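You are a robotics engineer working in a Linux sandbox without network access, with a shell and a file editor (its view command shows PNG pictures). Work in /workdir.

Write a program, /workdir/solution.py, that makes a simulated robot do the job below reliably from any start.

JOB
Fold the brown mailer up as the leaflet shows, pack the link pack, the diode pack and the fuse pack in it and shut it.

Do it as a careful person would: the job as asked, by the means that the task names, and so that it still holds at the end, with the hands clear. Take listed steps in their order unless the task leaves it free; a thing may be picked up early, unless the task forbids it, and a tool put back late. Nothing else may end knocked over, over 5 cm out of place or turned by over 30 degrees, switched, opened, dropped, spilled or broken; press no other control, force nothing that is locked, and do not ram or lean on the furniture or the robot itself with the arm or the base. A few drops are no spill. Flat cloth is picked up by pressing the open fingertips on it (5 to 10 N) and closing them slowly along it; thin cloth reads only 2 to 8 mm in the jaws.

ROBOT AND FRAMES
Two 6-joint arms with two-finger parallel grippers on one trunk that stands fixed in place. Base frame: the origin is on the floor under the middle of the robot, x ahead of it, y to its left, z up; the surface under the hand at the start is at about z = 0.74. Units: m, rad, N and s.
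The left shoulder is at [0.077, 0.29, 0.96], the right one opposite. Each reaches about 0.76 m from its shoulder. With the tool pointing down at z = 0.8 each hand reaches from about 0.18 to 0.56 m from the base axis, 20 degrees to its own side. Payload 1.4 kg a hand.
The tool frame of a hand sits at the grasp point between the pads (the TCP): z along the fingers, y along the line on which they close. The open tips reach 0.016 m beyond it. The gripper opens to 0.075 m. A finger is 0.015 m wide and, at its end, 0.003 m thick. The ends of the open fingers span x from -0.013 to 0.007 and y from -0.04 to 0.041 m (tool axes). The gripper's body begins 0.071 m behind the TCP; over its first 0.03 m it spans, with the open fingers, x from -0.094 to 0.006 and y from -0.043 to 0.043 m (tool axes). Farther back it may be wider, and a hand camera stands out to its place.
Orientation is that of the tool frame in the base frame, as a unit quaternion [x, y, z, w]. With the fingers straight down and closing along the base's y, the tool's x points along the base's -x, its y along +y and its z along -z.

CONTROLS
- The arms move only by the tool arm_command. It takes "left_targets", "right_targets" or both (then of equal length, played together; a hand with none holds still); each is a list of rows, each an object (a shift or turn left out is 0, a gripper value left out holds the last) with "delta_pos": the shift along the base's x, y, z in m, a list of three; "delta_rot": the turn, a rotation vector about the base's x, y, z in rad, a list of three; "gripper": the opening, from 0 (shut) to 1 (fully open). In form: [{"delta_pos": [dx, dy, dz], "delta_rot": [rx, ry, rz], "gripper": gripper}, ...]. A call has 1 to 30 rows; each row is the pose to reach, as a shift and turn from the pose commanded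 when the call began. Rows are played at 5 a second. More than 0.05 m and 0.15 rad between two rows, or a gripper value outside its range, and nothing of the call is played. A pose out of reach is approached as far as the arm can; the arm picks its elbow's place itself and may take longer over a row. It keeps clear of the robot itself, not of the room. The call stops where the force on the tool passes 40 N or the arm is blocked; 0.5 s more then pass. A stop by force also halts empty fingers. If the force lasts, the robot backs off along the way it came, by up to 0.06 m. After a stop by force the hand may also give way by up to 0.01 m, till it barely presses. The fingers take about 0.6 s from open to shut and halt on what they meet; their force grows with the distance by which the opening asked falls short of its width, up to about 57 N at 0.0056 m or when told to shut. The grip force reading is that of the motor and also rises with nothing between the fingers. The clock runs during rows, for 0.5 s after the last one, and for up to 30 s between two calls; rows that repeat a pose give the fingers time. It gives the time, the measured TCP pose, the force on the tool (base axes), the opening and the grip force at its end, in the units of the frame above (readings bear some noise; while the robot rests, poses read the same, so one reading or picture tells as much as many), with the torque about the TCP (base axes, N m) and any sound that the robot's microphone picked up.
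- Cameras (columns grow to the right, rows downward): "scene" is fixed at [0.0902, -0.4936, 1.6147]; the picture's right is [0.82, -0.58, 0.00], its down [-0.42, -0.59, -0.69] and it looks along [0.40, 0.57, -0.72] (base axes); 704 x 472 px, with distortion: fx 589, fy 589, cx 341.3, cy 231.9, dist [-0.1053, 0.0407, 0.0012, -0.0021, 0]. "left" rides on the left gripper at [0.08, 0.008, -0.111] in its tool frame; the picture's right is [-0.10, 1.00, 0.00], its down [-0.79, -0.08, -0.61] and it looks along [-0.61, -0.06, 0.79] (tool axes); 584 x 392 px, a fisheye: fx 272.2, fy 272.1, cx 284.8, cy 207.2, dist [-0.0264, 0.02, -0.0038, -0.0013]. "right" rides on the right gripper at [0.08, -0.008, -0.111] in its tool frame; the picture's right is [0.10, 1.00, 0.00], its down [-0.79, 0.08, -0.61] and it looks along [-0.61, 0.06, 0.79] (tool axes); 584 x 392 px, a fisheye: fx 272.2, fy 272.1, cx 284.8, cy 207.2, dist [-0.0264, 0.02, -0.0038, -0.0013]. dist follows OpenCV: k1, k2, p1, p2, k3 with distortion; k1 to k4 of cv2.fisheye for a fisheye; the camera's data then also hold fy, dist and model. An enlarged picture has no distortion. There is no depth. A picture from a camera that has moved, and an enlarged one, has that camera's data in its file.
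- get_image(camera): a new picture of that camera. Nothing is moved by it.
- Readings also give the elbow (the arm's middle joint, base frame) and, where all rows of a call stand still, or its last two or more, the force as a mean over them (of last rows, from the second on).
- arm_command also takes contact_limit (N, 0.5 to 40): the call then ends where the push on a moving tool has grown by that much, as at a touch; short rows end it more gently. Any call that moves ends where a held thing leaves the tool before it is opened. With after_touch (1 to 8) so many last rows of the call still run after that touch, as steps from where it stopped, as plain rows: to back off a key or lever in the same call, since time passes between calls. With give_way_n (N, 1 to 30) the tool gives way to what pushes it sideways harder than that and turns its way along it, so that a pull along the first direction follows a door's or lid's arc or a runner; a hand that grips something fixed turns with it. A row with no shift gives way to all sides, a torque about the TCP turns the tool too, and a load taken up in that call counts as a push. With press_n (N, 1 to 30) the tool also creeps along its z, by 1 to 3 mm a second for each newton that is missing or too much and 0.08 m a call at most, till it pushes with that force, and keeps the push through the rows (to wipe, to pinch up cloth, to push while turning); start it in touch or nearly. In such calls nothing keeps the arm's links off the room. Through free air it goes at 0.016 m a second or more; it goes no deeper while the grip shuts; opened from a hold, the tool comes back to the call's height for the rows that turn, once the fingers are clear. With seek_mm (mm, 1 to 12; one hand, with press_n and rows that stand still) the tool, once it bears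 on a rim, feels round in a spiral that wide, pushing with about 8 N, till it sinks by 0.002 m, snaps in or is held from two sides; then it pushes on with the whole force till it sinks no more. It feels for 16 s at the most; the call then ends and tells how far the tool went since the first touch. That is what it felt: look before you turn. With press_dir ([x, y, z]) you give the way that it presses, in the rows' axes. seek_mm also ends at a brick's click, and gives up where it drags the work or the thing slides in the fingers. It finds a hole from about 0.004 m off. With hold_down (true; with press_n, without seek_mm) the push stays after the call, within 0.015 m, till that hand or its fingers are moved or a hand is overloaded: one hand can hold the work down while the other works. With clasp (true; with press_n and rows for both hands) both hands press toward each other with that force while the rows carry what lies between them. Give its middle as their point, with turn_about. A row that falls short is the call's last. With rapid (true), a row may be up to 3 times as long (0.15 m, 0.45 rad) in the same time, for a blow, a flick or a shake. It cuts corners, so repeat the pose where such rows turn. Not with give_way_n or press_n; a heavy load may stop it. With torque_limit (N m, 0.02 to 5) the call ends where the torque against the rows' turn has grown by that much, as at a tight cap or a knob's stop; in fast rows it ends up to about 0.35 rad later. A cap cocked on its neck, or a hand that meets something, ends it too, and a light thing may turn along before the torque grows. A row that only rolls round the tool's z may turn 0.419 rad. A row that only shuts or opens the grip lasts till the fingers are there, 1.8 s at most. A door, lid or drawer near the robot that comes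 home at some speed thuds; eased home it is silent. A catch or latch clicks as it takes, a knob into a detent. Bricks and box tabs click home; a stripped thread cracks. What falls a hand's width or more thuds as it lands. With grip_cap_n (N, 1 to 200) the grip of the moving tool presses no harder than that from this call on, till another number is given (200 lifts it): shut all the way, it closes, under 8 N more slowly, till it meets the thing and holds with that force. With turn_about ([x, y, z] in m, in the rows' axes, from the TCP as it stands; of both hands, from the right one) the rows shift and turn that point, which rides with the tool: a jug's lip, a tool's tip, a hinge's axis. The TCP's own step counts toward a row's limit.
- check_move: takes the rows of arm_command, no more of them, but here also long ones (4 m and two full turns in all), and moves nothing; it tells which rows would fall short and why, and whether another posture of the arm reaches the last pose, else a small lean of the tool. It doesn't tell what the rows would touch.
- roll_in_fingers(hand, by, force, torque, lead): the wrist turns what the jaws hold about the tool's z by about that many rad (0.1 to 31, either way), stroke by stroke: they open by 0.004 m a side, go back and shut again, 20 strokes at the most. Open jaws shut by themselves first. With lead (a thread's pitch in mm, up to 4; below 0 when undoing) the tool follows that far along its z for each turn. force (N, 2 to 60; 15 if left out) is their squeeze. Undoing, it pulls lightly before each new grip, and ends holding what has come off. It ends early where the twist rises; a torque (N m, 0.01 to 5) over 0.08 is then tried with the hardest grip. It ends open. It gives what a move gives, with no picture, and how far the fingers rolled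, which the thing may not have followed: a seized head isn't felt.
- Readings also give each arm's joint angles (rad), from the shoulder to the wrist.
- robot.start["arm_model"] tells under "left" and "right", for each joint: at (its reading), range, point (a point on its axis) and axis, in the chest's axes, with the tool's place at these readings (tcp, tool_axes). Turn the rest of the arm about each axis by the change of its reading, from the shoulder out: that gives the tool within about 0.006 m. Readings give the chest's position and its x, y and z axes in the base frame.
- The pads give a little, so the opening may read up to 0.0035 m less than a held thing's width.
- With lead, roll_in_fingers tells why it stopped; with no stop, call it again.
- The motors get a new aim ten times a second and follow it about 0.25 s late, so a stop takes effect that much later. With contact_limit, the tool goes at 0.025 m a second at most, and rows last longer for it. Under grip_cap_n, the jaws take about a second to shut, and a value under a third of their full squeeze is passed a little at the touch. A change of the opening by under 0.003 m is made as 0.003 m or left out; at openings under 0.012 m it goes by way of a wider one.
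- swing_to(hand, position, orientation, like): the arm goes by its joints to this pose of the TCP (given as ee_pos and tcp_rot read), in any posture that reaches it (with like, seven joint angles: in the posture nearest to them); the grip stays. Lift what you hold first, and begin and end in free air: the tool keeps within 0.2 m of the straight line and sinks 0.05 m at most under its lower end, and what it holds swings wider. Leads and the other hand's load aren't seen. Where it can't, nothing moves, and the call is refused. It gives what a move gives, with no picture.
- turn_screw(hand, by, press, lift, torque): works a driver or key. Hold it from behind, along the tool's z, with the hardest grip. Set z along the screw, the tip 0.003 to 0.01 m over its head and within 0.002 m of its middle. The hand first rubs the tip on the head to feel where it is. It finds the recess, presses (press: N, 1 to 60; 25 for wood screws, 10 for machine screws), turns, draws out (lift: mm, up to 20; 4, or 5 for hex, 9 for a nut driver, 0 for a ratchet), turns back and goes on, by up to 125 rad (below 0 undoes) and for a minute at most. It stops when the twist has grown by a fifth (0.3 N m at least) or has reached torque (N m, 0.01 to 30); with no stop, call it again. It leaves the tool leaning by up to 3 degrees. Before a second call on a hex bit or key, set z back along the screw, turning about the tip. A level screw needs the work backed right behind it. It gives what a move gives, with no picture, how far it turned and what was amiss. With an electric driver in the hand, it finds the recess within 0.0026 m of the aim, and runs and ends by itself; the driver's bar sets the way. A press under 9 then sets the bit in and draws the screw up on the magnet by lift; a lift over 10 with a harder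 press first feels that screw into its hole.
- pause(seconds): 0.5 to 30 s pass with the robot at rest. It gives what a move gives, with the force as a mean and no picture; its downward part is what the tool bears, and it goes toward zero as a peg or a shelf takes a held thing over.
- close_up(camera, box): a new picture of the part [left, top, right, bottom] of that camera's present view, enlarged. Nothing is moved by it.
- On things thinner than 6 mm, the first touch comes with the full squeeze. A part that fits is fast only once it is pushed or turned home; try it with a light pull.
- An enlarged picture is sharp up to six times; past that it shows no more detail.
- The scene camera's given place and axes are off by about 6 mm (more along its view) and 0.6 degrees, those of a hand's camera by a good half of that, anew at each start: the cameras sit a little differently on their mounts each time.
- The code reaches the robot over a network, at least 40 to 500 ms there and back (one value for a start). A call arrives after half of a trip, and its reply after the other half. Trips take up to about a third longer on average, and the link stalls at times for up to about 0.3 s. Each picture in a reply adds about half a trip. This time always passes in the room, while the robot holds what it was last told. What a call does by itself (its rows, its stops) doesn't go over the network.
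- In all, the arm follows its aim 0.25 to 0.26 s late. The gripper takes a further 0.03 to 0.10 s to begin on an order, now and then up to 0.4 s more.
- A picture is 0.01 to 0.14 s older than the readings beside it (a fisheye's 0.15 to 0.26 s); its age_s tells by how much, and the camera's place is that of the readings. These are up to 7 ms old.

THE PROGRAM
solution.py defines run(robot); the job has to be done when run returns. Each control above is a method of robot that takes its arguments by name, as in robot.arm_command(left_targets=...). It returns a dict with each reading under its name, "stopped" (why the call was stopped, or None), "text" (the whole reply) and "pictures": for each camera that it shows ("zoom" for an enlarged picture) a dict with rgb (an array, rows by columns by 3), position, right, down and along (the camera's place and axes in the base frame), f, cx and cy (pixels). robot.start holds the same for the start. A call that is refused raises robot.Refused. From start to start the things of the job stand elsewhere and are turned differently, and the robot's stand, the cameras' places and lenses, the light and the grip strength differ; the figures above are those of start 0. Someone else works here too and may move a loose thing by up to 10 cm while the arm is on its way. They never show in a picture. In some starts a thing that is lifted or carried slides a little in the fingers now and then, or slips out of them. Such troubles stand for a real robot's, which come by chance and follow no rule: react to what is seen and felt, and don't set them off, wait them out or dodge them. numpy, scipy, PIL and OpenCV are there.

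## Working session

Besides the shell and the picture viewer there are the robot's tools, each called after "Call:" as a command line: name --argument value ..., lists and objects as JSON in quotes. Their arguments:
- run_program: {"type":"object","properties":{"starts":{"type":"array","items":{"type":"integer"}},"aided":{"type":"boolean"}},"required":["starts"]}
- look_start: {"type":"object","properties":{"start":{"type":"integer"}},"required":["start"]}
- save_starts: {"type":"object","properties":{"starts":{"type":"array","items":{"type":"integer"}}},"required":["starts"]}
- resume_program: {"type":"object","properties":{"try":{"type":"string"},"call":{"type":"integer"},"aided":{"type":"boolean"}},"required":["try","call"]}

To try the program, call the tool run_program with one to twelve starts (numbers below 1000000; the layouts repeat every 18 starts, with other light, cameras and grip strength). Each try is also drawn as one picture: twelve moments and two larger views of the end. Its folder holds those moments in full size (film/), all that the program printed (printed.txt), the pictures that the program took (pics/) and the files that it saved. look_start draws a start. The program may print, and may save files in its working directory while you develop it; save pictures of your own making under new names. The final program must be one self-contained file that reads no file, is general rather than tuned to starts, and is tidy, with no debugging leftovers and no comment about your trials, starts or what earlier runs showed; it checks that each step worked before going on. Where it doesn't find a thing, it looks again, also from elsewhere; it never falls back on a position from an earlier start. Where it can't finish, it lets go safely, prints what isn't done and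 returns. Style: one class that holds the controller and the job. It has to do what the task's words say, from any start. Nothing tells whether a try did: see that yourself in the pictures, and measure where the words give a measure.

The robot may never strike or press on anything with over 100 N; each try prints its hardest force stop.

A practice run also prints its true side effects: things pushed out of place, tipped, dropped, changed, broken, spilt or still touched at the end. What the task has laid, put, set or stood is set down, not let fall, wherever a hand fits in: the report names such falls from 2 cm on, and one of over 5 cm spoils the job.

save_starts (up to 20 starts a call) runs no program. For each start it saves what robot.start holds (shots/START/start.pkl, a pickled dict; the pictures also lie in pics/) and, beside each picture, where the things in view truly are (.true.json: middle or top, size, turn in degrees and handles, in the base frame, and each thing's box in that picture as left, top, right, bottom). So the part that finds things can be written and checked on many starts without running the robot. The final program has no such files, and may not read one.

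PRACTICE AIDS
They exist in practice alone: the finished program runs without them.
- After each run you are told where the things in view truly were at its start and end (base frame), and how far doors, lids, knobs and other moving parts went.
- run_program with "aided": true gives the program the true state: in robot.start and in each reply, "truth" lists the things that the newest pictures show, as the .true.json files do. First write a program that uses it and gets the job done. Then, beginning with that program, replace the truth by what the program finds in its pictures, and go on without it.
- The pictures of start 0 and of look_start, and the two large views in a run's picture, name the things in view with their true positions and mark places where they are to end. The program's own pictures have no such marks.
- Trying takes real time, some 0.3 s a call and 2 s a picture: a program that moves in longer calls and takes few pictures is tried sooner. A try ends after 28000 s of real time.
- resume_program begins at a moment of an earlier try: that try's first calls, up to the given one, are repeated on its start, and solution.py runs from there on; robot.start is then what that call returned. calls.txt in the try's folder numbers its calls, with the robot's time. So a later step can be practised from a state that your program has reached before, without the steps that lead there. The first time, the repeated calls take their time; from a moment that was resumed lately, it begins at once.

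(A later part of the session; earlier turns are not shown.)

```bash
cd /workdir; ls -la . src dev; wc -l src/*.py
```

```text
.:
total 80
drwxr-xr-x  9 agent agent  4096 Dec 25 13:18 .
drwxr-xr-x 22 root  root   4096 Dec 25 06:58 ..
drwxr-xr-x  2 agent agent  4096 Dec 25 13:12 __pycache__
drwxr-xr-x  2 agent agent  4096 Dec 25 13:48 dev
-rw-r--r--  1 agent agent   870 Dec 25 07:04 geo.py
drwxr-xr-x  2 agent agent  4096 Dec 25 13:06 pics
drwxr-xr-x 68 agent agent  4096 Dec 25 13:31 runs
drwxr-xr-x 20 agent agent  4096 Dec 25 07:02 shots
-rw-r--r--  1 agent agent 30243 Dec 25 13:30 solution.py
drwxr-xr-x  2 agent agent  4096 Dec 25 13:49 src
drwxr-xr-x  3 agent agent  4096 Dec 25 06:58 start0

dev:
total 304
drwxr-xr-x 2 agent agent  4096 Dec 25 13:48 .
drwxr-xr-x 9 agent agent  4096 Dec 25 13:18 ..
-rw-r--r-- 1 agent agent  1292 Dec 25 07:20 an1.py
-rw-r--r-- 1 agent agent  2445 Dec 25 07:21 an2.py
-rwxr-xr-x 1 agent agent   108 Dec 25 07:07 b.sh
-rw-r--r-- 1 agent agent  1196 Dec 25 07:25 cal0.py
-rw-r--r-- 1 agent agent   246 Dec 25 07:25 cal_0.py
-rw-r--r-- 1 agent agent   247 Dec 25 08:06 cal_4.py
-rw-r--r-- 1 agent agent 19308 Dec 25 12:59 chain.py
-rw-r--r-- 1 agent agent 19308 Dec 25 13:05 chain_ok.py
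-rw-r--r-- 1 agent agent  6770 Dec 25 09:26 core.py
-rw-r--r-- 1 agent agent  3048 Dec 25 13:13 design.py
-rw-r--r-- 1 agent agent  9706 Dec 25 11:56 dry.py
-rw-r--r-- 1 agent agent  2782 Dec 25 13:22 dry2.py
-rw-r--r-- 1 agent agent  3702 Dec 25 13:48 dry3.py
-rw-r--r-- 1 agent agent  1078 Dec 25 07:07 e1.py
-rw-r--r-- 1 agent agent   934 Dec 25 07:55 e10.py
-rw-r--r-- 1 agent agent  1492 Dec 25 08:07 e11.py
-rw-r--r-- 1 agent agent  1493 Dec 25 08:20 e12.py
-rw-r--r-- 1 agent agent   789 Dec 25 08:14 e13.py
-rw-r--r-- 1 agent agent  1319 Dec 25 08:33 e14.py
-rw-r--r-- 1 agent agent   551 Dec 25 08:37 e15.py
-rw-r--r-- 1 agent agent   263 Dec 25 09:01 e16.py
-rw-r--r-- 1 agent agent   675 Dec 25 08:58 e17.py
-rw-r--r-- 1 agent agent  3754 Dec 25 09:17 e18.py
-rw-r--r-- 1 agent agent  3138 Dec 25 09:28 e19.py
-rw-r--r-- 1 agent agent  1075 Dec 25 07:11 e2.py
-rw-r--r-- 1 agent agent  3969 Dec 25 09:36 e20.py
-rw-r--r-- 1 agent agent  1587 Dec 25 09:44 e21.py
-rw-r--r-- 1 agent agent   351 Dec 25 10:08 e22.py
-rw-r--r-- 1 agent agent   311 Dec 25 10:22 e23.py
-rw-r--r-- 1 agent agent   483 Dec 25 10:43 e24.py
-rw-r--r-- 1 agent agent  1177 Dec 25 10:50 e25.py
-rw-r--r-- 1 agent agent   812 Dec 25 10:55 e26.py
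-rw-r--r-- 1 agent agent   383 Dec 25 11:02 e27.py
-rw-r--r-- 1 agent agent   488 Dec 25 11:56 e28.py
-rw-r--r-- 1 agent agent   869 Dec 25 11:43 e29.py
-rw-r--r-- 1 agent agent  1318 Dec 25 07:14 e3.py
-rw-r--r-- 1 agent agent   762 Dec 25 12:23 e30.py
-rw-r--r-- 1 agent agent   361 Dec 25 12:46 e31.py
-rw-r--r-- 1 agent agent    60 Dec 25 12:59 e32.py
-rw-r--r-- 1 agent agent   784 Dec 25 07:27 e4.py
-rw-r--r-- 1 agent agent  1154 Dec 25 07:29 e5.py
-rw-r--r-- 1 agent agent  1084 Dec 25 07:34 e6.py
-rw-r--r-- 1 agent agent  1675 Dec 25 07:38 e7.py
-rw-r--r-- 1 agent agent  1780 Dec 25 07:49 e8.py
-rw-r--r-- 1 agent agent  1607 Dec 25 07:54 e9.py
-rw-r--r-- 1 agent agent  3888 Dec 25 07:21 flat.py
-rw-r--r-- 1 agent agent  1492 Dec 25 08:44 lay.py
-rw-r--r-- 1 agent agent  8647 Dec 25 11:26 lib.py
-rw-r--r-- 1 agent agent   554 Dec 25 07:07 mont.py
-rwxr-xr-x 1 agent agent   141 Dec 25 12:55 p.sh
-rw-r--r-- 1 agent agent  2960 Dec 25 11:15 plan.py
-rwxr-xr-x 1 agent agent   796 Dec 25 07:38 r.py
-rw-r--r-- 1 agent agent  1519 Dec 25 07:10 rect.py
-rw-r--r-- 1 agent agent  1813 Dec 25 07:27 shape.py
-rw-r--r-- 1 agent agent   458 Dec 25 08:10 st.py
-rw-r--r-- 1 agent agent 14258 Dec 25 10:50 steps.py
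-rw-r--r-- 1 agent agent  1420 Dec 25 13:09 top.py
-rw-r--r-- 1 agent agent  1370 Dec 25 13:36 vis.py

src:
total 96
drwxr-xr-x 2 agent agent  4096 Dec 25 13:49 .
drwxr-xr-x 9 agent agent  4096 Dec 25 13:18 ..
-rw-r--r-- 1 agent agent  9600 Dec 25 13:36 a_geometry.py
-rw-r--r-- 1 agent agent 17219 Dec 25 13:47 b_vision.py
-rw-r--r-- 1 agent agent  6126 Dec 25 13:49 c_poses.py
-rw-r--r-- 1 agent agent  8759 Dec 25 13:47 d_control.py
-rw-r--r-- 1 agent agent  2832 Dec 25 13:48 e_seeing.py
-rw-r--r-- 1 agent agent  9126 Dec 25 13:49 f_packs.py
-rw-r--r-- 1 agent agent 19689 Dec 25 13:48 g_fold.py
  237 src/a_geometry.py
  347 src/b_vision.py
  124 src/c_poses.py
  160 src/d_control.py
   57 src/e_seeing.py
  166 src/f_packs.py
  352 src/g_fold.py
 1443 total
```

```bash
cd /workdir; cat src/a_geometry.py src/b_vision.py
```

```text
"""Folds the brown mailer, packs the link, diode and fuse packs in it and shuts it.

Lengths are in metres and angles in degrees, joint angles in radians. The mailer's frame lies on the table under the
middle of its floor, with x toward the lid and y to the left. Hand poses in it are written as for the left hand and
are mirrored for the right one, so y always points to the hand's own side.
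"""
import re

import cv2
import numpy as np
from scipy.ndimage import map_coordinates
from scipy.spatial.transform import Rotation

DEG = np.pi / 180
X, Y, Z = np.eye(3)
TABLE = 0.74
LEFT, RIGHT = HANDS = ('left', 'right')
SIGN = {LEFT: 1, RIGHT: -1}
OTHER = {LEFT: RIGHT, RIGHT: LEFT}
MIRROR = np.diag([1., -1, 1, 1])
SHOULDER = {hand: np.array([.06, .3 * k, .96]) for hand, k in SIGN.items()}

# The arms: joint ranges, servo stiffness, friction band, backlash and sag under load, from shoulder to wrist.
HOME = np.array([0, 0, np.pi / 2, np.pi / 2, np.pi / 2, 0])
LOWEST = np.array([-2.583, -1.5359, .0349, -1.5359, .0349, -2.0595])
HIGHEST = np.array([3.019, 2.0595, 3.0543, 1.5359, 3.1067, 2.0595])
SERVO = np.array([80., 80, 80, 10, 10, 10])
FRICTION = np.array([.006, .028, .015, .014, .015, .014])
BIAS = np.array([0, .004, .002, .001, 0, 0])
BACKLASH = np.array([.0033, .0012, 0, .002, .0014, .0008])
SAG = np.array([0, .0009, .001, .008, .005, 0])
DOWN = np.diag([-1., 1, -1])
TIP = np.array([.001, 0, .016])
JAWS = .075


def turn(axis, degrees):
    """Rotation matrix about a unit axis."""
    cross = np.array([[0, -axis[2], axis[1]], [axis[2], 0, -axis[0]], [-axis[1], axis[0], 0]])
    return np.eye(3) + np.sin(degrees * DEG) * cross + (1 - np.cos(degrees * DEG)) * cross @ cross


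def from_vector(vector):
    return Rotation.from_rotvec(vector).as_matrix()


def to_vector(matrix):
    return Rotation.from_matrix(matrix).as_rotvec()


def unit(vectors):
    return vectors / (np.linalg.norm(vectors, axis=-1, keepdims=True) + 1e-12)


def pose(position, rotation=np.eye(3)):
    T = np.eye(4)
    T[:3, :3], T[:3, 3] = rotation, position
    return T


def on_table(x, y, yaw):
    return pose([x, y, TABLE], turn(Z, yaw))


def place_of(T):
    """x, y and yaw of a frame that lies on the table."""
    return np.array([T[0, 3], T[1, 3], np.arctan2(T[1, 0], T[0, 0]) / DEG])


def invert(T):
    return pose(-T[:3, :3].T @ T[:3, 3], T[:3, :3].T)


def apply(T, points):
    return np.asarray(points, float) @ T[:3, :3].T + T[:3, 3]


def blend(A, B, share):
    rotation = from_vector(share * to_vector(B[:3, :3] @ A[:3, :3].T)) @ A[:3, :3]
    return pose(A[:3, 3] + share * (B[:3, 3] - A[:3, 3]), rotation)


def steps_between(A, B, step, angle):
    """How many steps of the given length and angle (rad) lead from A to B."""
    return max(np.linalg.norm(B[:3, 3] - A[:3, 3]) / step, np.linalg.norm(to_vector(B[:3, :3] @ A[:3, :3].T)) / angle)


def shifted(T, x=0., y=0., z=0.):
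    return pose([x, y, z]) @ T


def backed(T, distance):
    return T @ pose([0, 0, -distance])


def sided(hand, T):
    return T if hand == LEFT else MIRROR @ T @ MIRROR


def forward(hand, joints):
    """Tool pose, points on the joints' axes and those axes, in the base frame."""
    k = SIGN[hand]
    points = np.array([[.06, 0, -.0409], [.08, 0, 0], [.08, 0, .264], [.325, 0, .324], [.3645, 0, .25],
                       [.325, 0, .2146], [.281, 0, .0837]]) + SHOULDER[hand] * [0, 1, 1]
    axes = np.array([-k * Z, Y, Y, Y, k * X, k * Z])
    rotation = DOWN
    for i in range(6):
        R = turn(axes[i], (joints[i] - HOME[i]) / DEG)
        points[i + 1:] = (points[i + 1:] - points[i]) @ R.T + points[i]
        axes[i + 1:] = axes[i + 1:] @ R.T
        rotation = R @ rotation
    return pose(points[6], rotation), points[:6], axes


def inverse(hand, T):
    """Joint angles for a tool pose, and the margin to their limits (below zero: out of reach)."""
    k = SIGN[hand]
    wrist = apply(T, [-.044, 0, -.1663]) - SHOULDER[hand]
    azimuth = np.arctan2(wrist[1], wrist[0])
    R = turn(Z, -azimuth / DEG) @ T[:3, :3] @ DOWN
    pitch = np.arctan2(R[0, 2], R[2, 2])
    out, up = np.hypot(wrist[0], wrist[1]) + .074 * np.sin(pitch) - .02, wrist[2] + .074 * np.cos(pitch)
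    upper, lower = .264, np.hypot(.245, .06)
    stretch = (out ** 2 + up ** 2 - upper ** 2 - lower ** 2) / (2 * upper * lower)
    bend = np.arccos(np.clip(stretch, -1, 1))
    shoulder = np.arctan2(out, up) - np.arctan2(lower * np.sin(bend), upper + lower * np.cos(bend))
    elbow = bend + np.arctan2(.06, .245)
    joints = np.array([-k * azimuth, shoulder, elbow, pitch - shoulder - elbow + np.pi,
                       np.pi / 2 - k * np.arcsin(np.clip(R[1, 2], -1, 1)), k * np.arctan2(R[1, 0], R[1, 1])])
    return np.clip(joints, LOWEST, HIGHEST), min((joints - LOWEST).min(), (HIGHEST - joints).min(), 1 - stretch)


def sag(T, points, axes):
    """How far the arm's own weight bends each joint."""
    masses = [(1.2, (points[1] + points[2]) / 2, 2), (1., (points[2] + points[3]) / 2, 3), (.4, points[3], 3),
              (.4, points[4], 4), (.35, points[5], 5), (.5, apply(T, [-.044, 0, -.09]), 6)]
    torque = np.zeros(6)
    for mass, centre, carriers in masses:
        torque[:carriers] -= 9.81 * mass * np.cross(axes, centre - points)[:carriers, 2]
    return SAG * torque


def finger_tip(side, gap):
    """The tip of one finger in the tool frame."""
    return TIP + side * gap / 2 * Y


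def upright(point, yaw=0., lean_x=0., lean_y=0., at=TIP):
    """Tool pose with the tool point `at` on `point` and the fingers leaning toward x and y."""
    R = from_vector(np.array([lean_y, -lean_x, 0]) * DEG) @ turn(Z, yaw) @ DOWN
    return pose(point - R @ at, R)


def astride(point, lean_x, lean_y, at=TIP):
    """Like upright, with the jaws closing square to x."""
    R = turn(X, lean_y) @ turn(Y, -lean_x) @ DOWN
    return pose(point - R @ at, R)


def face_grip(frame, x, y, heading):
    """Tool pose that holds a panel by its faces, with the tips at x, y of the flat blank."""
    along = turn(Z, heading) @ X
    R = np.c_[np.cross(-Z, along), -Z, along]
    return frame @ pose([x, y, CARD / 2] - R @ TIP, R)


def finger_points(gap, sides=(1, -1)):
    """Points on the fingers' faces in the tool frame."""
    z = np.linspace(.016, -.052, 35)
    levels = [-.052, -.035, -.01, .016]
    back, thick = np.interp(z, levels, [-.085, -.05, -.027, -.005]), np.interp(z, levels, [.026, .018, .007, .003])
    return np.vstack([np.c_[.007 + u * (back - .007), side * (gap / 2 + v * thick), z]
                      for side in sides for u in np.linspace(0, 1, 5) for v in (0, 1)])


def build_panels():
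    """The blank's panels: parent, a point on the crease, the crease's direction and the outline."""
    def both(half):
        return half + [(x, -y) for x, y in half[::-1]]

    ear = [(59.5, 100), (119, 100), (117.5, 126), (103, 152.5), (64, 152.5), (59.5, 148)]
    wing = [(123, 92), (223, 92), (204, 147), (168, 147), (145, 131), (130, 115), (124, 100)]
    tuck = [(288.5, 67.5), (285.8, 77.5), (278.5, 84.8), (268.5, 87.5), (230.5, 87.5)]
    panels = {'floor': (None, (0, 0), Z, both([(56.5, 103), (-56.5, 103)])),
              'front': ('floor', (-56.5, 0), Y, both([(-56.5, 100), (-121.5, 100)])),
              'back': ('floor', (56.5, 0), -Y, both([(121.8, 100), (56.5, 100)])),
              'lid': ('back', (121.8, 0), -Y, both([(230.5, 92), (121.8, 92)])),
              'tuck': ('lid', (230.5, 0), -Y, both(tuck))}
    for hand, k in SIGN.items():
        for name, parent, crease, outline in (
                ('front ear', 'front', 100, [(-x, y) for x, y in ear[::-1]]),
                ('back ear', 'back', 100, ear),
                ('outer', 'floor', 103.2, [(-57.5, 103.2), (57.5, 103.2), (57.5, 168.3), (-57.5, 168.3)]),
                ('top', f'{hand} outer', 168.3, [(-54, 168.3), (54, 168.3), (54, 175), (-54, 175)]),
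                ('inner', f'{hand} top', 175, [(-54, 175), (54, 175), (51, 237.5), (-51, 237.5)]),
                ('wing', 'lid', 92, wing)):
            panels[f'{hand} {name}'] = (parent, (0, k * crease), k * X, [(x, k * y) for x, y in outline[::k]])
    return {name: (parent, np.r_[np.array(point) / 1000, CARD / 2], axis, np.array(outline) / 1000)
            for name, (parent, point, axis, outline) in panels.items()}


CARD = .003
PANELS = build_panels()
CREASES = list(PANELS)[1:]


def panel_frames(angles):
    """Where each panel is, in the mailer's frame, with its creases bent by these angles."""
    frames = {None: np.eye(4)}
    for name, (parent, point, axis, _) in PANELS.items():
        R = turn(axis, angles.get(name, 0))
        frames[name] = frames[parent] @ pose(point - R @ point, R)
    return frames


def panel(name, **angles):
    """Frame of one panel of the left half; angles name its creases without the side."""
    def full(short):
        short = short.replace('_', ' ')
        return short if short in PANELS else f'left {short}'

    return panel_frames({full(crease): angle for crease, angle in angles.items()})[full(name)]


def within(outline, points):
    """Which points lie inside a convex, anticlockwise outline."""
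    edges = np.roll(outline, -1, 0) - outline
    normals = np.c_[edges[:, 1], -edges[:, 0]]
    return (points[:, :2] @ normals.T <= (outline * normals).sum(1)).all(1)


def against(T, frame, name, gap=0., sides=(1, -1)):
    """Moves a tool pose along a panel's normal until the fingers just touch its outer face."""
    points = apply(invert(frame) @ T, finger_points(gap, sides))
    return pose(-frame[:3, 2] * points[within(PANELS[name][3], points), 2].max()) @ T


def read_camera(picture):
    """The camera's pose as the robot's readings give it."""
    axes = Rotation.from_matrix(np.c_[picture['right'], picture['down'], picture['along']])
    return pose(picture['position'], axes.as_matrix())


def project(lens, camera, points):
    """Pixels of base-frame points in a fisheye camera."""
    local = apply(invert(camera), points)
    radius = np.linalg.norm(local[..., :2], axis=-1, keepdims=True) + 1e-12
    angle = np.arctan2(radius, local[..., 2:])
    bent = np.minimum(angle, 1.5)
    bent = angle * (1 + sum(k * bent ** (2 * i + 2) for i, k in enumerate(lens['dist'])))
    return local[..., :2] / radius * bent * [lens['f'], lens['fy']] + [lens['cx'], lens['cy']]


def sample(image, pixels, outside=0.):
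    return map_coordinates(image, [pixels[..., 1], pixels[..., 0]], order=1, cval=outside)


def outline_points(outline, spacing=.005):
    """Points along an outline, clear of its corners, with the edge's direction at each."""
    points, directions = [], []
    for a, b in zip(outline, np.roll(outline, -1, 0)):
        length = np.linalg.norm(b - a)
        count = int((length - .006) / spacing)
        for along in .003 + (np.arange(count) + .5) / max(count, 1) * (length - .006):
            points.append([*(a + (b - a) * along / length), 0])
            directions.append([*((b - a) / length), 0])
    return np.array(points), np.array(directions)


def plain_edges(outline):
    """Outline points of a panel without those at the thumb notch and the locking tabs."""
    points, directions = outline_points(outline)
    keep = np.ones(len(points), bool)
    for x, y, radius in ((.1215, 0, .014), (.0295, .2375, .011)):
        keep &= np.linalg.norm(np.abs(points[:, :2]) - [x, y], axis=1) > radius
    return points[keep], directions[keep]


EDGES = {name: plain_edges(outline) for name, (*_, outline) in PANELS.items()}


def first_hit(frames, eye, points):
    """Distance from the eye, toward each point, to the nearest panel."""
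    rays, nearest = unit(points - eye), np.full(len(points), np.inf)
    for name, (*_, outline) in PANELS.items():
        start, along = apply(invert(frames[name]), eye), rays @ frames[name][:3, :3]
        depth = (CARD / 2 - start[2]) / (along[:, 2] + 1e-12)
        hit = (depth > 0) & within(outline, start + along * depth[:, None])
        nearest[hit] = np.minimum(nearest, depth)[hit]
    return nearest


def silhouette(frames, eye):
    """Points on the mailer's silhouette, the outward direction across the view and the panel of each."""
    points, across, owners = [], [], []
    for index, (name, (local, directions)) in enumerate(EDGES.items()):
        F = frames[name]
        here = apply(F, local + CARD * Z * (apply(invert(F), eye)[2] > CARD / 2))
        outward = unit(np.cross(directions @ F[:3, :3].T, here - eye))
        facing = (outward * (np.cross(directions, Z) @ F[:3, :3].T)).sum(1)
        keep = np.abs(facing) > .12
        points.append(here[keep])
        across.append((outward * np.sign(facing)[:, None])[keep])
        owners.append(np.full(keep.sum(), index))
    points, across, owners = np.vstack(points), np.vstack(across), np.concatenate(owners)
    free = np.isinf(first_hit(frames, eye, np.vstack([points + d * across for d in (.002, .006)]))).reshape(2, -1)
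    return points[free.all(0)], across[free.all(0)], owners[free.all(0)]


def find_edges(view, camera, points, across, reach):
    """Looks across each silhouette point for the step from brown to grey.

    Returns how many pixels out it lies, pixels per metre, whether it was found and whether it could be seen.
    """
    pixels = project(view['lens'], camera, points)
    stride = project(view['lens'], camera, points + .001 * across) - pixels
    offsets = np.arange(-reach - 2, reach + 2.01, .5)
    line = pixels[:, None] + offsets[:, None] * unit(stride)[:, None]
    warmth, hidden = sample(view['warmth'], line), sample(view['hidden'], line, 1.) > 0
    fall = (warmth[:, :-4] - warmth[:, 4:]) * ~(hidden[:, :-4] | hidden[:, 4:])
    offsets, rows = offsets[2:-2], np.arange(len(points))
    best = np.argmax(fall * np.exp(-.5 * (offsets / reach) ** 2), 1)
    found = (fall[rows, best] > .18 * view['brown']) & (best > 0) & (best < len(offsets) - 1)
    best = np.clip(best, 1, len(offsets) - 2)
    a, b, c = (fall[rows, best + i] for i in (-1, 0, 1))
    out = offsets[best] + .25 * np.clip((a - c) / np.minimum(a - 2 * b + c, -1e-6), -2, 2)
    middle = hidden.shape[1] // 2
    return out, 1000 * np.linalg.norm(stride, axis=1), found, ~hidden[:, middle - 6:middle + 7].any(1)


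def carried_by(crease):
    """For each panel, whether bending this crease moves it."""
    def follows(name):
        return name is not None and (name == crease or follows(PANELS[name][0]))

    return np.array([follows(name) for name in PANELS])


CARRIED = {crease: carried_by(crease) for crease in CREASES}

# Layout of the vector that the picture fit estimates: the mailer's place, its creases, and for each arm the errors
# of its joint readings, of its camera's mount and of its stand.
PLACE, BENDS = slice(0, 3), slice(3, 3 + len(CREASES))
ARM = {LEFT: slice(BENDS.stop, BENDS.stop + 18), RIGHT: slice(BENDS.stop + 18, BENDS.stop + 36)}
UNKNOWNS = BENDS.stop + 36
ARM_SPREAD = np.r_[.012, .012, .012, .04, .04, .04, [.004] * 3, [.005] * 3, .012, .004, .002, .006, .01, .001]


def stand_of(hand, errors):
    """How the whole arm sits off its nominal place."""
    R = from_vector(errors[15:])
    return pose(errors[12:15] + SHOULDER[hand] - R @ SHOULDER[hand], R)


def camera_of(view, state, play=0.):
    """The camera's true pose, with the joints' points and axes."""
    errors = state[ARM[view['hand']]]
    T, points, axes = forward(view['hand'], view['joints'] + errors[:6] + play)
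    stand, mount = stand_of(view['hand'], errors), view['mount'] @ pose(errors[6:9], from_vector(errors[9:12]))
    return stand @ T @ mount, apply(stand, points), axes @ stand[:3, :3].T


def edge_terms(view, state, play, reach):
    """One picture's edge errors in pixels and their derivatives by the state and by the joints' play."""
    camera, joints, axes = camera_of(view, state, play)
    base = on_table(*state[PLACE])
    frames = {name: base @ F for name, F in panel_frames(dict(zip(CREASES, state[BENDS]))).items()}
    points, across, owners = silhouette(frames, camera[:3, 3])
    out, scale, found, seen = find_edges(view, camera, points, across, reach)

    def swing(axis, point):
        return np.cross(points - point, across) @ axis

    slopes = np.zeros((len(points), UNKNOWNS))
    slopes[:, PLACE] = np.c_[across[:, :2], DEG * swing(Z, base[:3, 3])]
    for column, name in enumerate(CREASES, BENDS.start):
        F, (_, point, axis, _) = frames[name], PANELS[name]
        slopes[:, column] = DEG * swing(F[:3, :3] @ axis, apply(F, point)) * CARRIED[name][owners]
    by_joint = -np.array([swing(axis, point) for axis, point in zip(axes, joints)]).T
    slopes[:, ARM[view['hand']]] = np.c_[by_joint, -across @ camera[:3, :3], -swing(camera[:3, :3], camera[:3, 3]),
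                                         -across, -swing(np.eye(3), SHOULDER[view['hand']])]
    return out, scale[:, None] * slopes, scale[:, None] * by_joint, found, seen, owners


REACHES = (40, 32, 24, 16, 10, 6, 4, 3, 3)


def fit(views, start, spread, reaches):
    """Fits the state to the pictures, with ever shorter edge searches; spread says how far off start may be.

    Returns the state, its uncertainty, and for each picture and panel how many edge points agree and are in sight.
    """
    count = len(views)
    start, weight = np.r_[start, np.zeros(6 * count)], np.r_[spread, np.full(6 * count, .0015)] ** -2.
    state = start.copy()
    for reach in reaches:
        terms = [edge_terms(view, state, state[UNKNOWNS + 6 * i:][:6], reach) for i, view in enumerate(views)]
        errors, found = (np.concatenate([term[i] for term in terms]) for i in (0, 3))
        slopes = np.vstack([np.c_[term[1], np.kron(np.eye(count)[i], term[2])] for i, term in enumerate(terms)])
        step = np.zeros(len(state))
        for _ in range(4):
            trust = found / (1 + ((errors - slopes @ step) / (reach / 4)) ** 2) / max(1.5, reach / 2) ** 2
            normal = slopes.T @ (trust[:, None] * slopes) + np.diag(weight)
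            step = np.linalg.solve(normal, slopes.T @ (trust * errors) - weight * (state - start))
        state += step
    agree = np.array([np.bincount(owners, hit & seen & (np.abs(out) < 2), len(PANELS))
                      for out, _, _, hit, seen, owners in terms])
    in_sight = np.array([np.bincount(owners, seen, len(PANELS)) for *_, seen, owners in terms])
    return state[:UNKNOWNS], np.sqrt(np.diag(np.linalg.inv(normal)))[:UNKNOWNS], agree, in_sight


CELL = .004
GRID = np.stack(np.meshgrid(np.arange(.05, .85, CELL), np.arange(-.55, .65, CELL), indexing='ij'), -1)
BLANK = [outline for *_, outline in PANELS.values()]


def rectangle(x0, x1, y0, y1):
    return np.array([[x0, y0], [x1, y0], [x1, y1], [x0, y1]])


def footprint(size, margin=0.):
    x, y = np.array(size[:2]) / 2 + margin
    return rectangle(-x, x, -y, y)


def placed(outlines, x, y, yaw):
    return [outline @ turn(Z, yaw)[:2, :2].T + [x, y] for outline in outlines]


def drawn(outlines, grid=GRID):
    """The cells of a grid that convex outlines cover."""
    image = np.zeros(grid.shape[:2], np.uint8)
    for outline in outlines:
        cells = (outline - grid[0, 0]) / (grid[1, 1] - grid[0, 0])
        cv2.fillConvexPoly(image, np.round(cells[:, ::-1] * 16).astype(np.int32), 1, shift=4)
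    return image.astype(np.float32)


def square_grid(half, cell):
    steps = np.arange(-round(half / cell), round(half / cell) + 1) * cell
    return np.stack(np.meshgrid(steps, steps, indexing='ij'), -1)


def stamp(outlines, cell=CELL):
    return drawn(outlines, square_grid(np.abs(np.vstack(outlines)).max() + cell, cell))


def grown(mask, distance, cell=CELL):
    size = 2 * round(distance / cell) + 1
    return cv2.dilate(mask.astype(np.float32), cv2.getStructuringElement(cv2.MORPH_ELLIPSE, (size, size)))


def covered(image, shape):
    """For each cell, the sum of the image under a shape laid there."""
    return cv2.filter2D(image.astype(np.float32), -1, shape, borderType=cv2.BORDER_CONSTANT)


def peak(image):
    return np.unravel_index(image.argmax(), image.shape)


def on_grid(image, points):
    """The values of an image over the table at these points."""
    cells = (np.asarray(points)[..., :2] - GRID[0, 0]) / CELL
    return map_coordinates(image, [cells[..., 0], cells[..., 1]], order=0, mode='nearest')


def from_above(view, state, image, grid=GRID, height=0., outside=0.):
    """A picture's values on a level grid over the table."""
    points = np.dstack([grid, np.full(grid.shape[:2], TABLE + height)])
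    return sample(image, project(view['lens'], camera_of(view, state)[0], points), outside)


def find_blank(views, state):
    """Rough place of the flat blank: where its outline covers most brown and least else."""
    votes = sum(from_above(view, state, (1 - view['hidden']) * np.sign(view['warmth'] - .62 * view['brown']))
                for view in views)
    scores = {yaw: covered(votes, stamp(placed(BLANK, 0, 0, yaw))) for yaw in range(-180, 180, 4)}
    yaw = max(scores, key=lambda yaw: scores[yaw].max())
    return (*GRID[peak(scores[yaw])], yaw)


def shadow(eye, pack, height=0.):
    """The outline that a pack covers, seen from the eye, on a level plane."""
    *place, size = pack
    outline, above = placed([footprint(size)], *place)[0], eye[2] - TABLE
    faces = [eye[:2] + (outline - eye[:2]) * (above - height) / (above - z) for z in (0, size[2])]
    return cv2.convexHull(np.vstack(faces).astype(np.float32))[:, 0]


def find_obstacles(views, state, packs):
    """The cells, the blank and the packs aside, whose colour is not that of the table round the blank."""
    blank = grown(drawn(placed(BLANK, *state[PLACE])), .012)
    around, tints, behind = grown(blank, .04) > blank, [], []
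    for view in views:
        behind.append(grown(drawn([shadow(camera_of(view, state)[0][:3, 3], pack) for pack in packs]), .008) > 0)
        unseen = behind[-1] | (from_above(view, state, view['hidden'], outside=1.) > 0)
        tint = np.ma.array([from_above(view, state, channel) for channel in view['tint']], mask=[unseen] * 2)
        tints.append(tint - np.ma.median(tint[:, around], 1)[:, None, None])
    warm, green = np.ma.median(np.ma.array(tints), 0)
    unlike = np.ma.hypot(warm, 1.5 * green).filled(~np.any(behind, 0))
    return (cv2.medianBlur(unlike.astype(np.float32), 3) > .065) & (blank == 0)


# Each pack's size, and two lines that bound its tint (red over blue, green over both, one).
PACKS = {'link pack': ((.085, .040, .017), [(0, -1, -.09), (-.3, 0, .11)]),
         'diode pack': ((.085, .045, .017), [(0, 1, -.1), (-.3, 0, .1)]),
         'fuse pack': ((.082, .032, .017), [(.17, -1, -.085), (.3, 0, -.11)])}


def pack_colour(view, name):
    """How surely each pixel has a pack's colour."""
    margins = [warm * view['tint'][0] + green * view['tint'][1] + one for warm, green, one in PACKS[name][1]]
    return np.clip(.5 + np.minimum(*margins) / .04, 0, 1)


def pack_image(view, state, name, grid, height):
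    """On a fine grid: 1 on a pack's colour and on its bright label, 0 elsewhere, a half where the view is hidden."""
    colour, light, hidden = (from_above(view, state, image, grid, height, outside) for image, outside in
                             ((pack_colour(view, name), 0), (view['light'], 0), (view['hidden'], 1)))
    cell = grid[1, 0, 0] - grid[0, 0, 0]
    label = (light > 1.25 * np.median(light[hidden < 1] if hidden.min() < 1 else 0)) * grown(colour, .015, cell)
    filled = cv2.morphologyEx(np.maximum(colour, label).astype(np.float32), cv2.MORPH_CLOSE, np.ones((5, 5)))
    return np.maximum(filled, .5 * hidden)


def ringed(shape, cell):
    """A shape's mean less that of a band round it, as a filter."""
    shape = np.pad(shape, round(.012 / cell))
    band = grown(shape, .012, cell) - grown(shape, .004, cell)
    return shape / shape.sum() - band / band.sum()


def match_pack(views, state, name, near, size):
    """Score, x, y and yaw of the best match of a pack's silhouette about a point."""
    cell, best = .0015, (-np.inf,)
    grid = square_grid(.09, cell) + near
    seen = [(pack_image(view, state, name, grid, size[2] / 2), camera_of(view, state)[0][:3, 3]) for view in views]
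    within_reach = np.linalg.norm(grid - near, axis=2) < .03
    for yaw in range(-90, 90, 3):
        score = sum(covered(image, ringed(stamp([shadow(eye, (*near, yaw, size), size[2] / 2) - near], cell), cell))
                    for image, eye in seen) / len(seen)
        best = max(best, (score[within_reach].max(), *grid[peak(score * within_reach)], yaw))
    return best


def find_pack(views, state, name, allowed=1):
    """x, y, yaw and size, as it lies, of a pack on the allowed cells; None if the pictures don't show it."""
    size, weights, colours = PACKS[name][0], [], []
    for view in views:
        ray = camera_of(view, state)[0][:3, 3] - np.dstack([GRID, np.full(GRID.shape[:2], TABLE)])
        nearness = (unit(ray)[..., 2] > .3) * unit(ray)[..., 2] / (ray ** 2).sum(2)
        weights.append(nearness * cv2.blur(from_above(view, state, 1 - view['hidden']), (21, 21)) ** 4)
        colours.append(from_above(view, state, pack_colour(view, name), height=size[2] / 2))
    weights = np.array(weights)
    votes = (weights * colours).sum(0) / (weights.sum(0) + 1)
    scores = allowed * np.max([covered(votes, ringed(stamp(placed([footprint(size)], 0, 0, yaw)), CELL))
                               for yaw in range(0, 180, 15)], 0)
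    matches = []
    for _ in range(3):
        cell = peak(scores)
        nearest = [views[i] for i in np.argsort(-weights[:, cell[0], cell[1]])[:3]
                   if weights[i][cell] >= .4 * weights[:, cell[0], cell[1]].max()]
        matches.append((*match_pack(nearest, state, name, GRID[cell], size), size))
        scores = scores * (np.linalg.norm(GRID - GRID[cell], axis=2) > .06)
    score, *found = max(matches)
    return found if score > .5 else None


def prepare(picture):
    """How brown each pixel is, its tint against the grey table, and which pixels the black grippers hide."""
    colours = cv2.GaussianBlur(picture['rgb'].astype(np.float32), (0, 0), .7)
    light, warmth = colours.mean(2), colours[..., 0] - colours[..., 2]
    brown = np.percentile(warmth, 95)
    red, green, blue = np.log(colours + 8).transpose(2, 0, 1)
    tint = np.array([red - blue, green - (red + blue) / 2])
    dark = (light < .42 * np.percentile(light, 75)) & (warmth < .3 * brown)
    tint -= np.median(tint[:, ~dark & (tint[0] <= np.median(tint[0, ~dark]))], 1)[:, None, None]
    dark = cv2.morphologyEx((dark & (np.abs(tint[1]) < .15)).astype(np.uint8), cv2.MORPH_OPEN, np.ones((4, 4)))
    hidden = cv2.dilate(dark, np.ones((7, 7))).astype(np.float32)
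    return dict(light=light, warmth=warmth, brown=brown, tint=tint, hidden=hidden,
                lens={key: picture[key] for key in ('f', 'fy', 'cx', 'cy', 'dist')})
```

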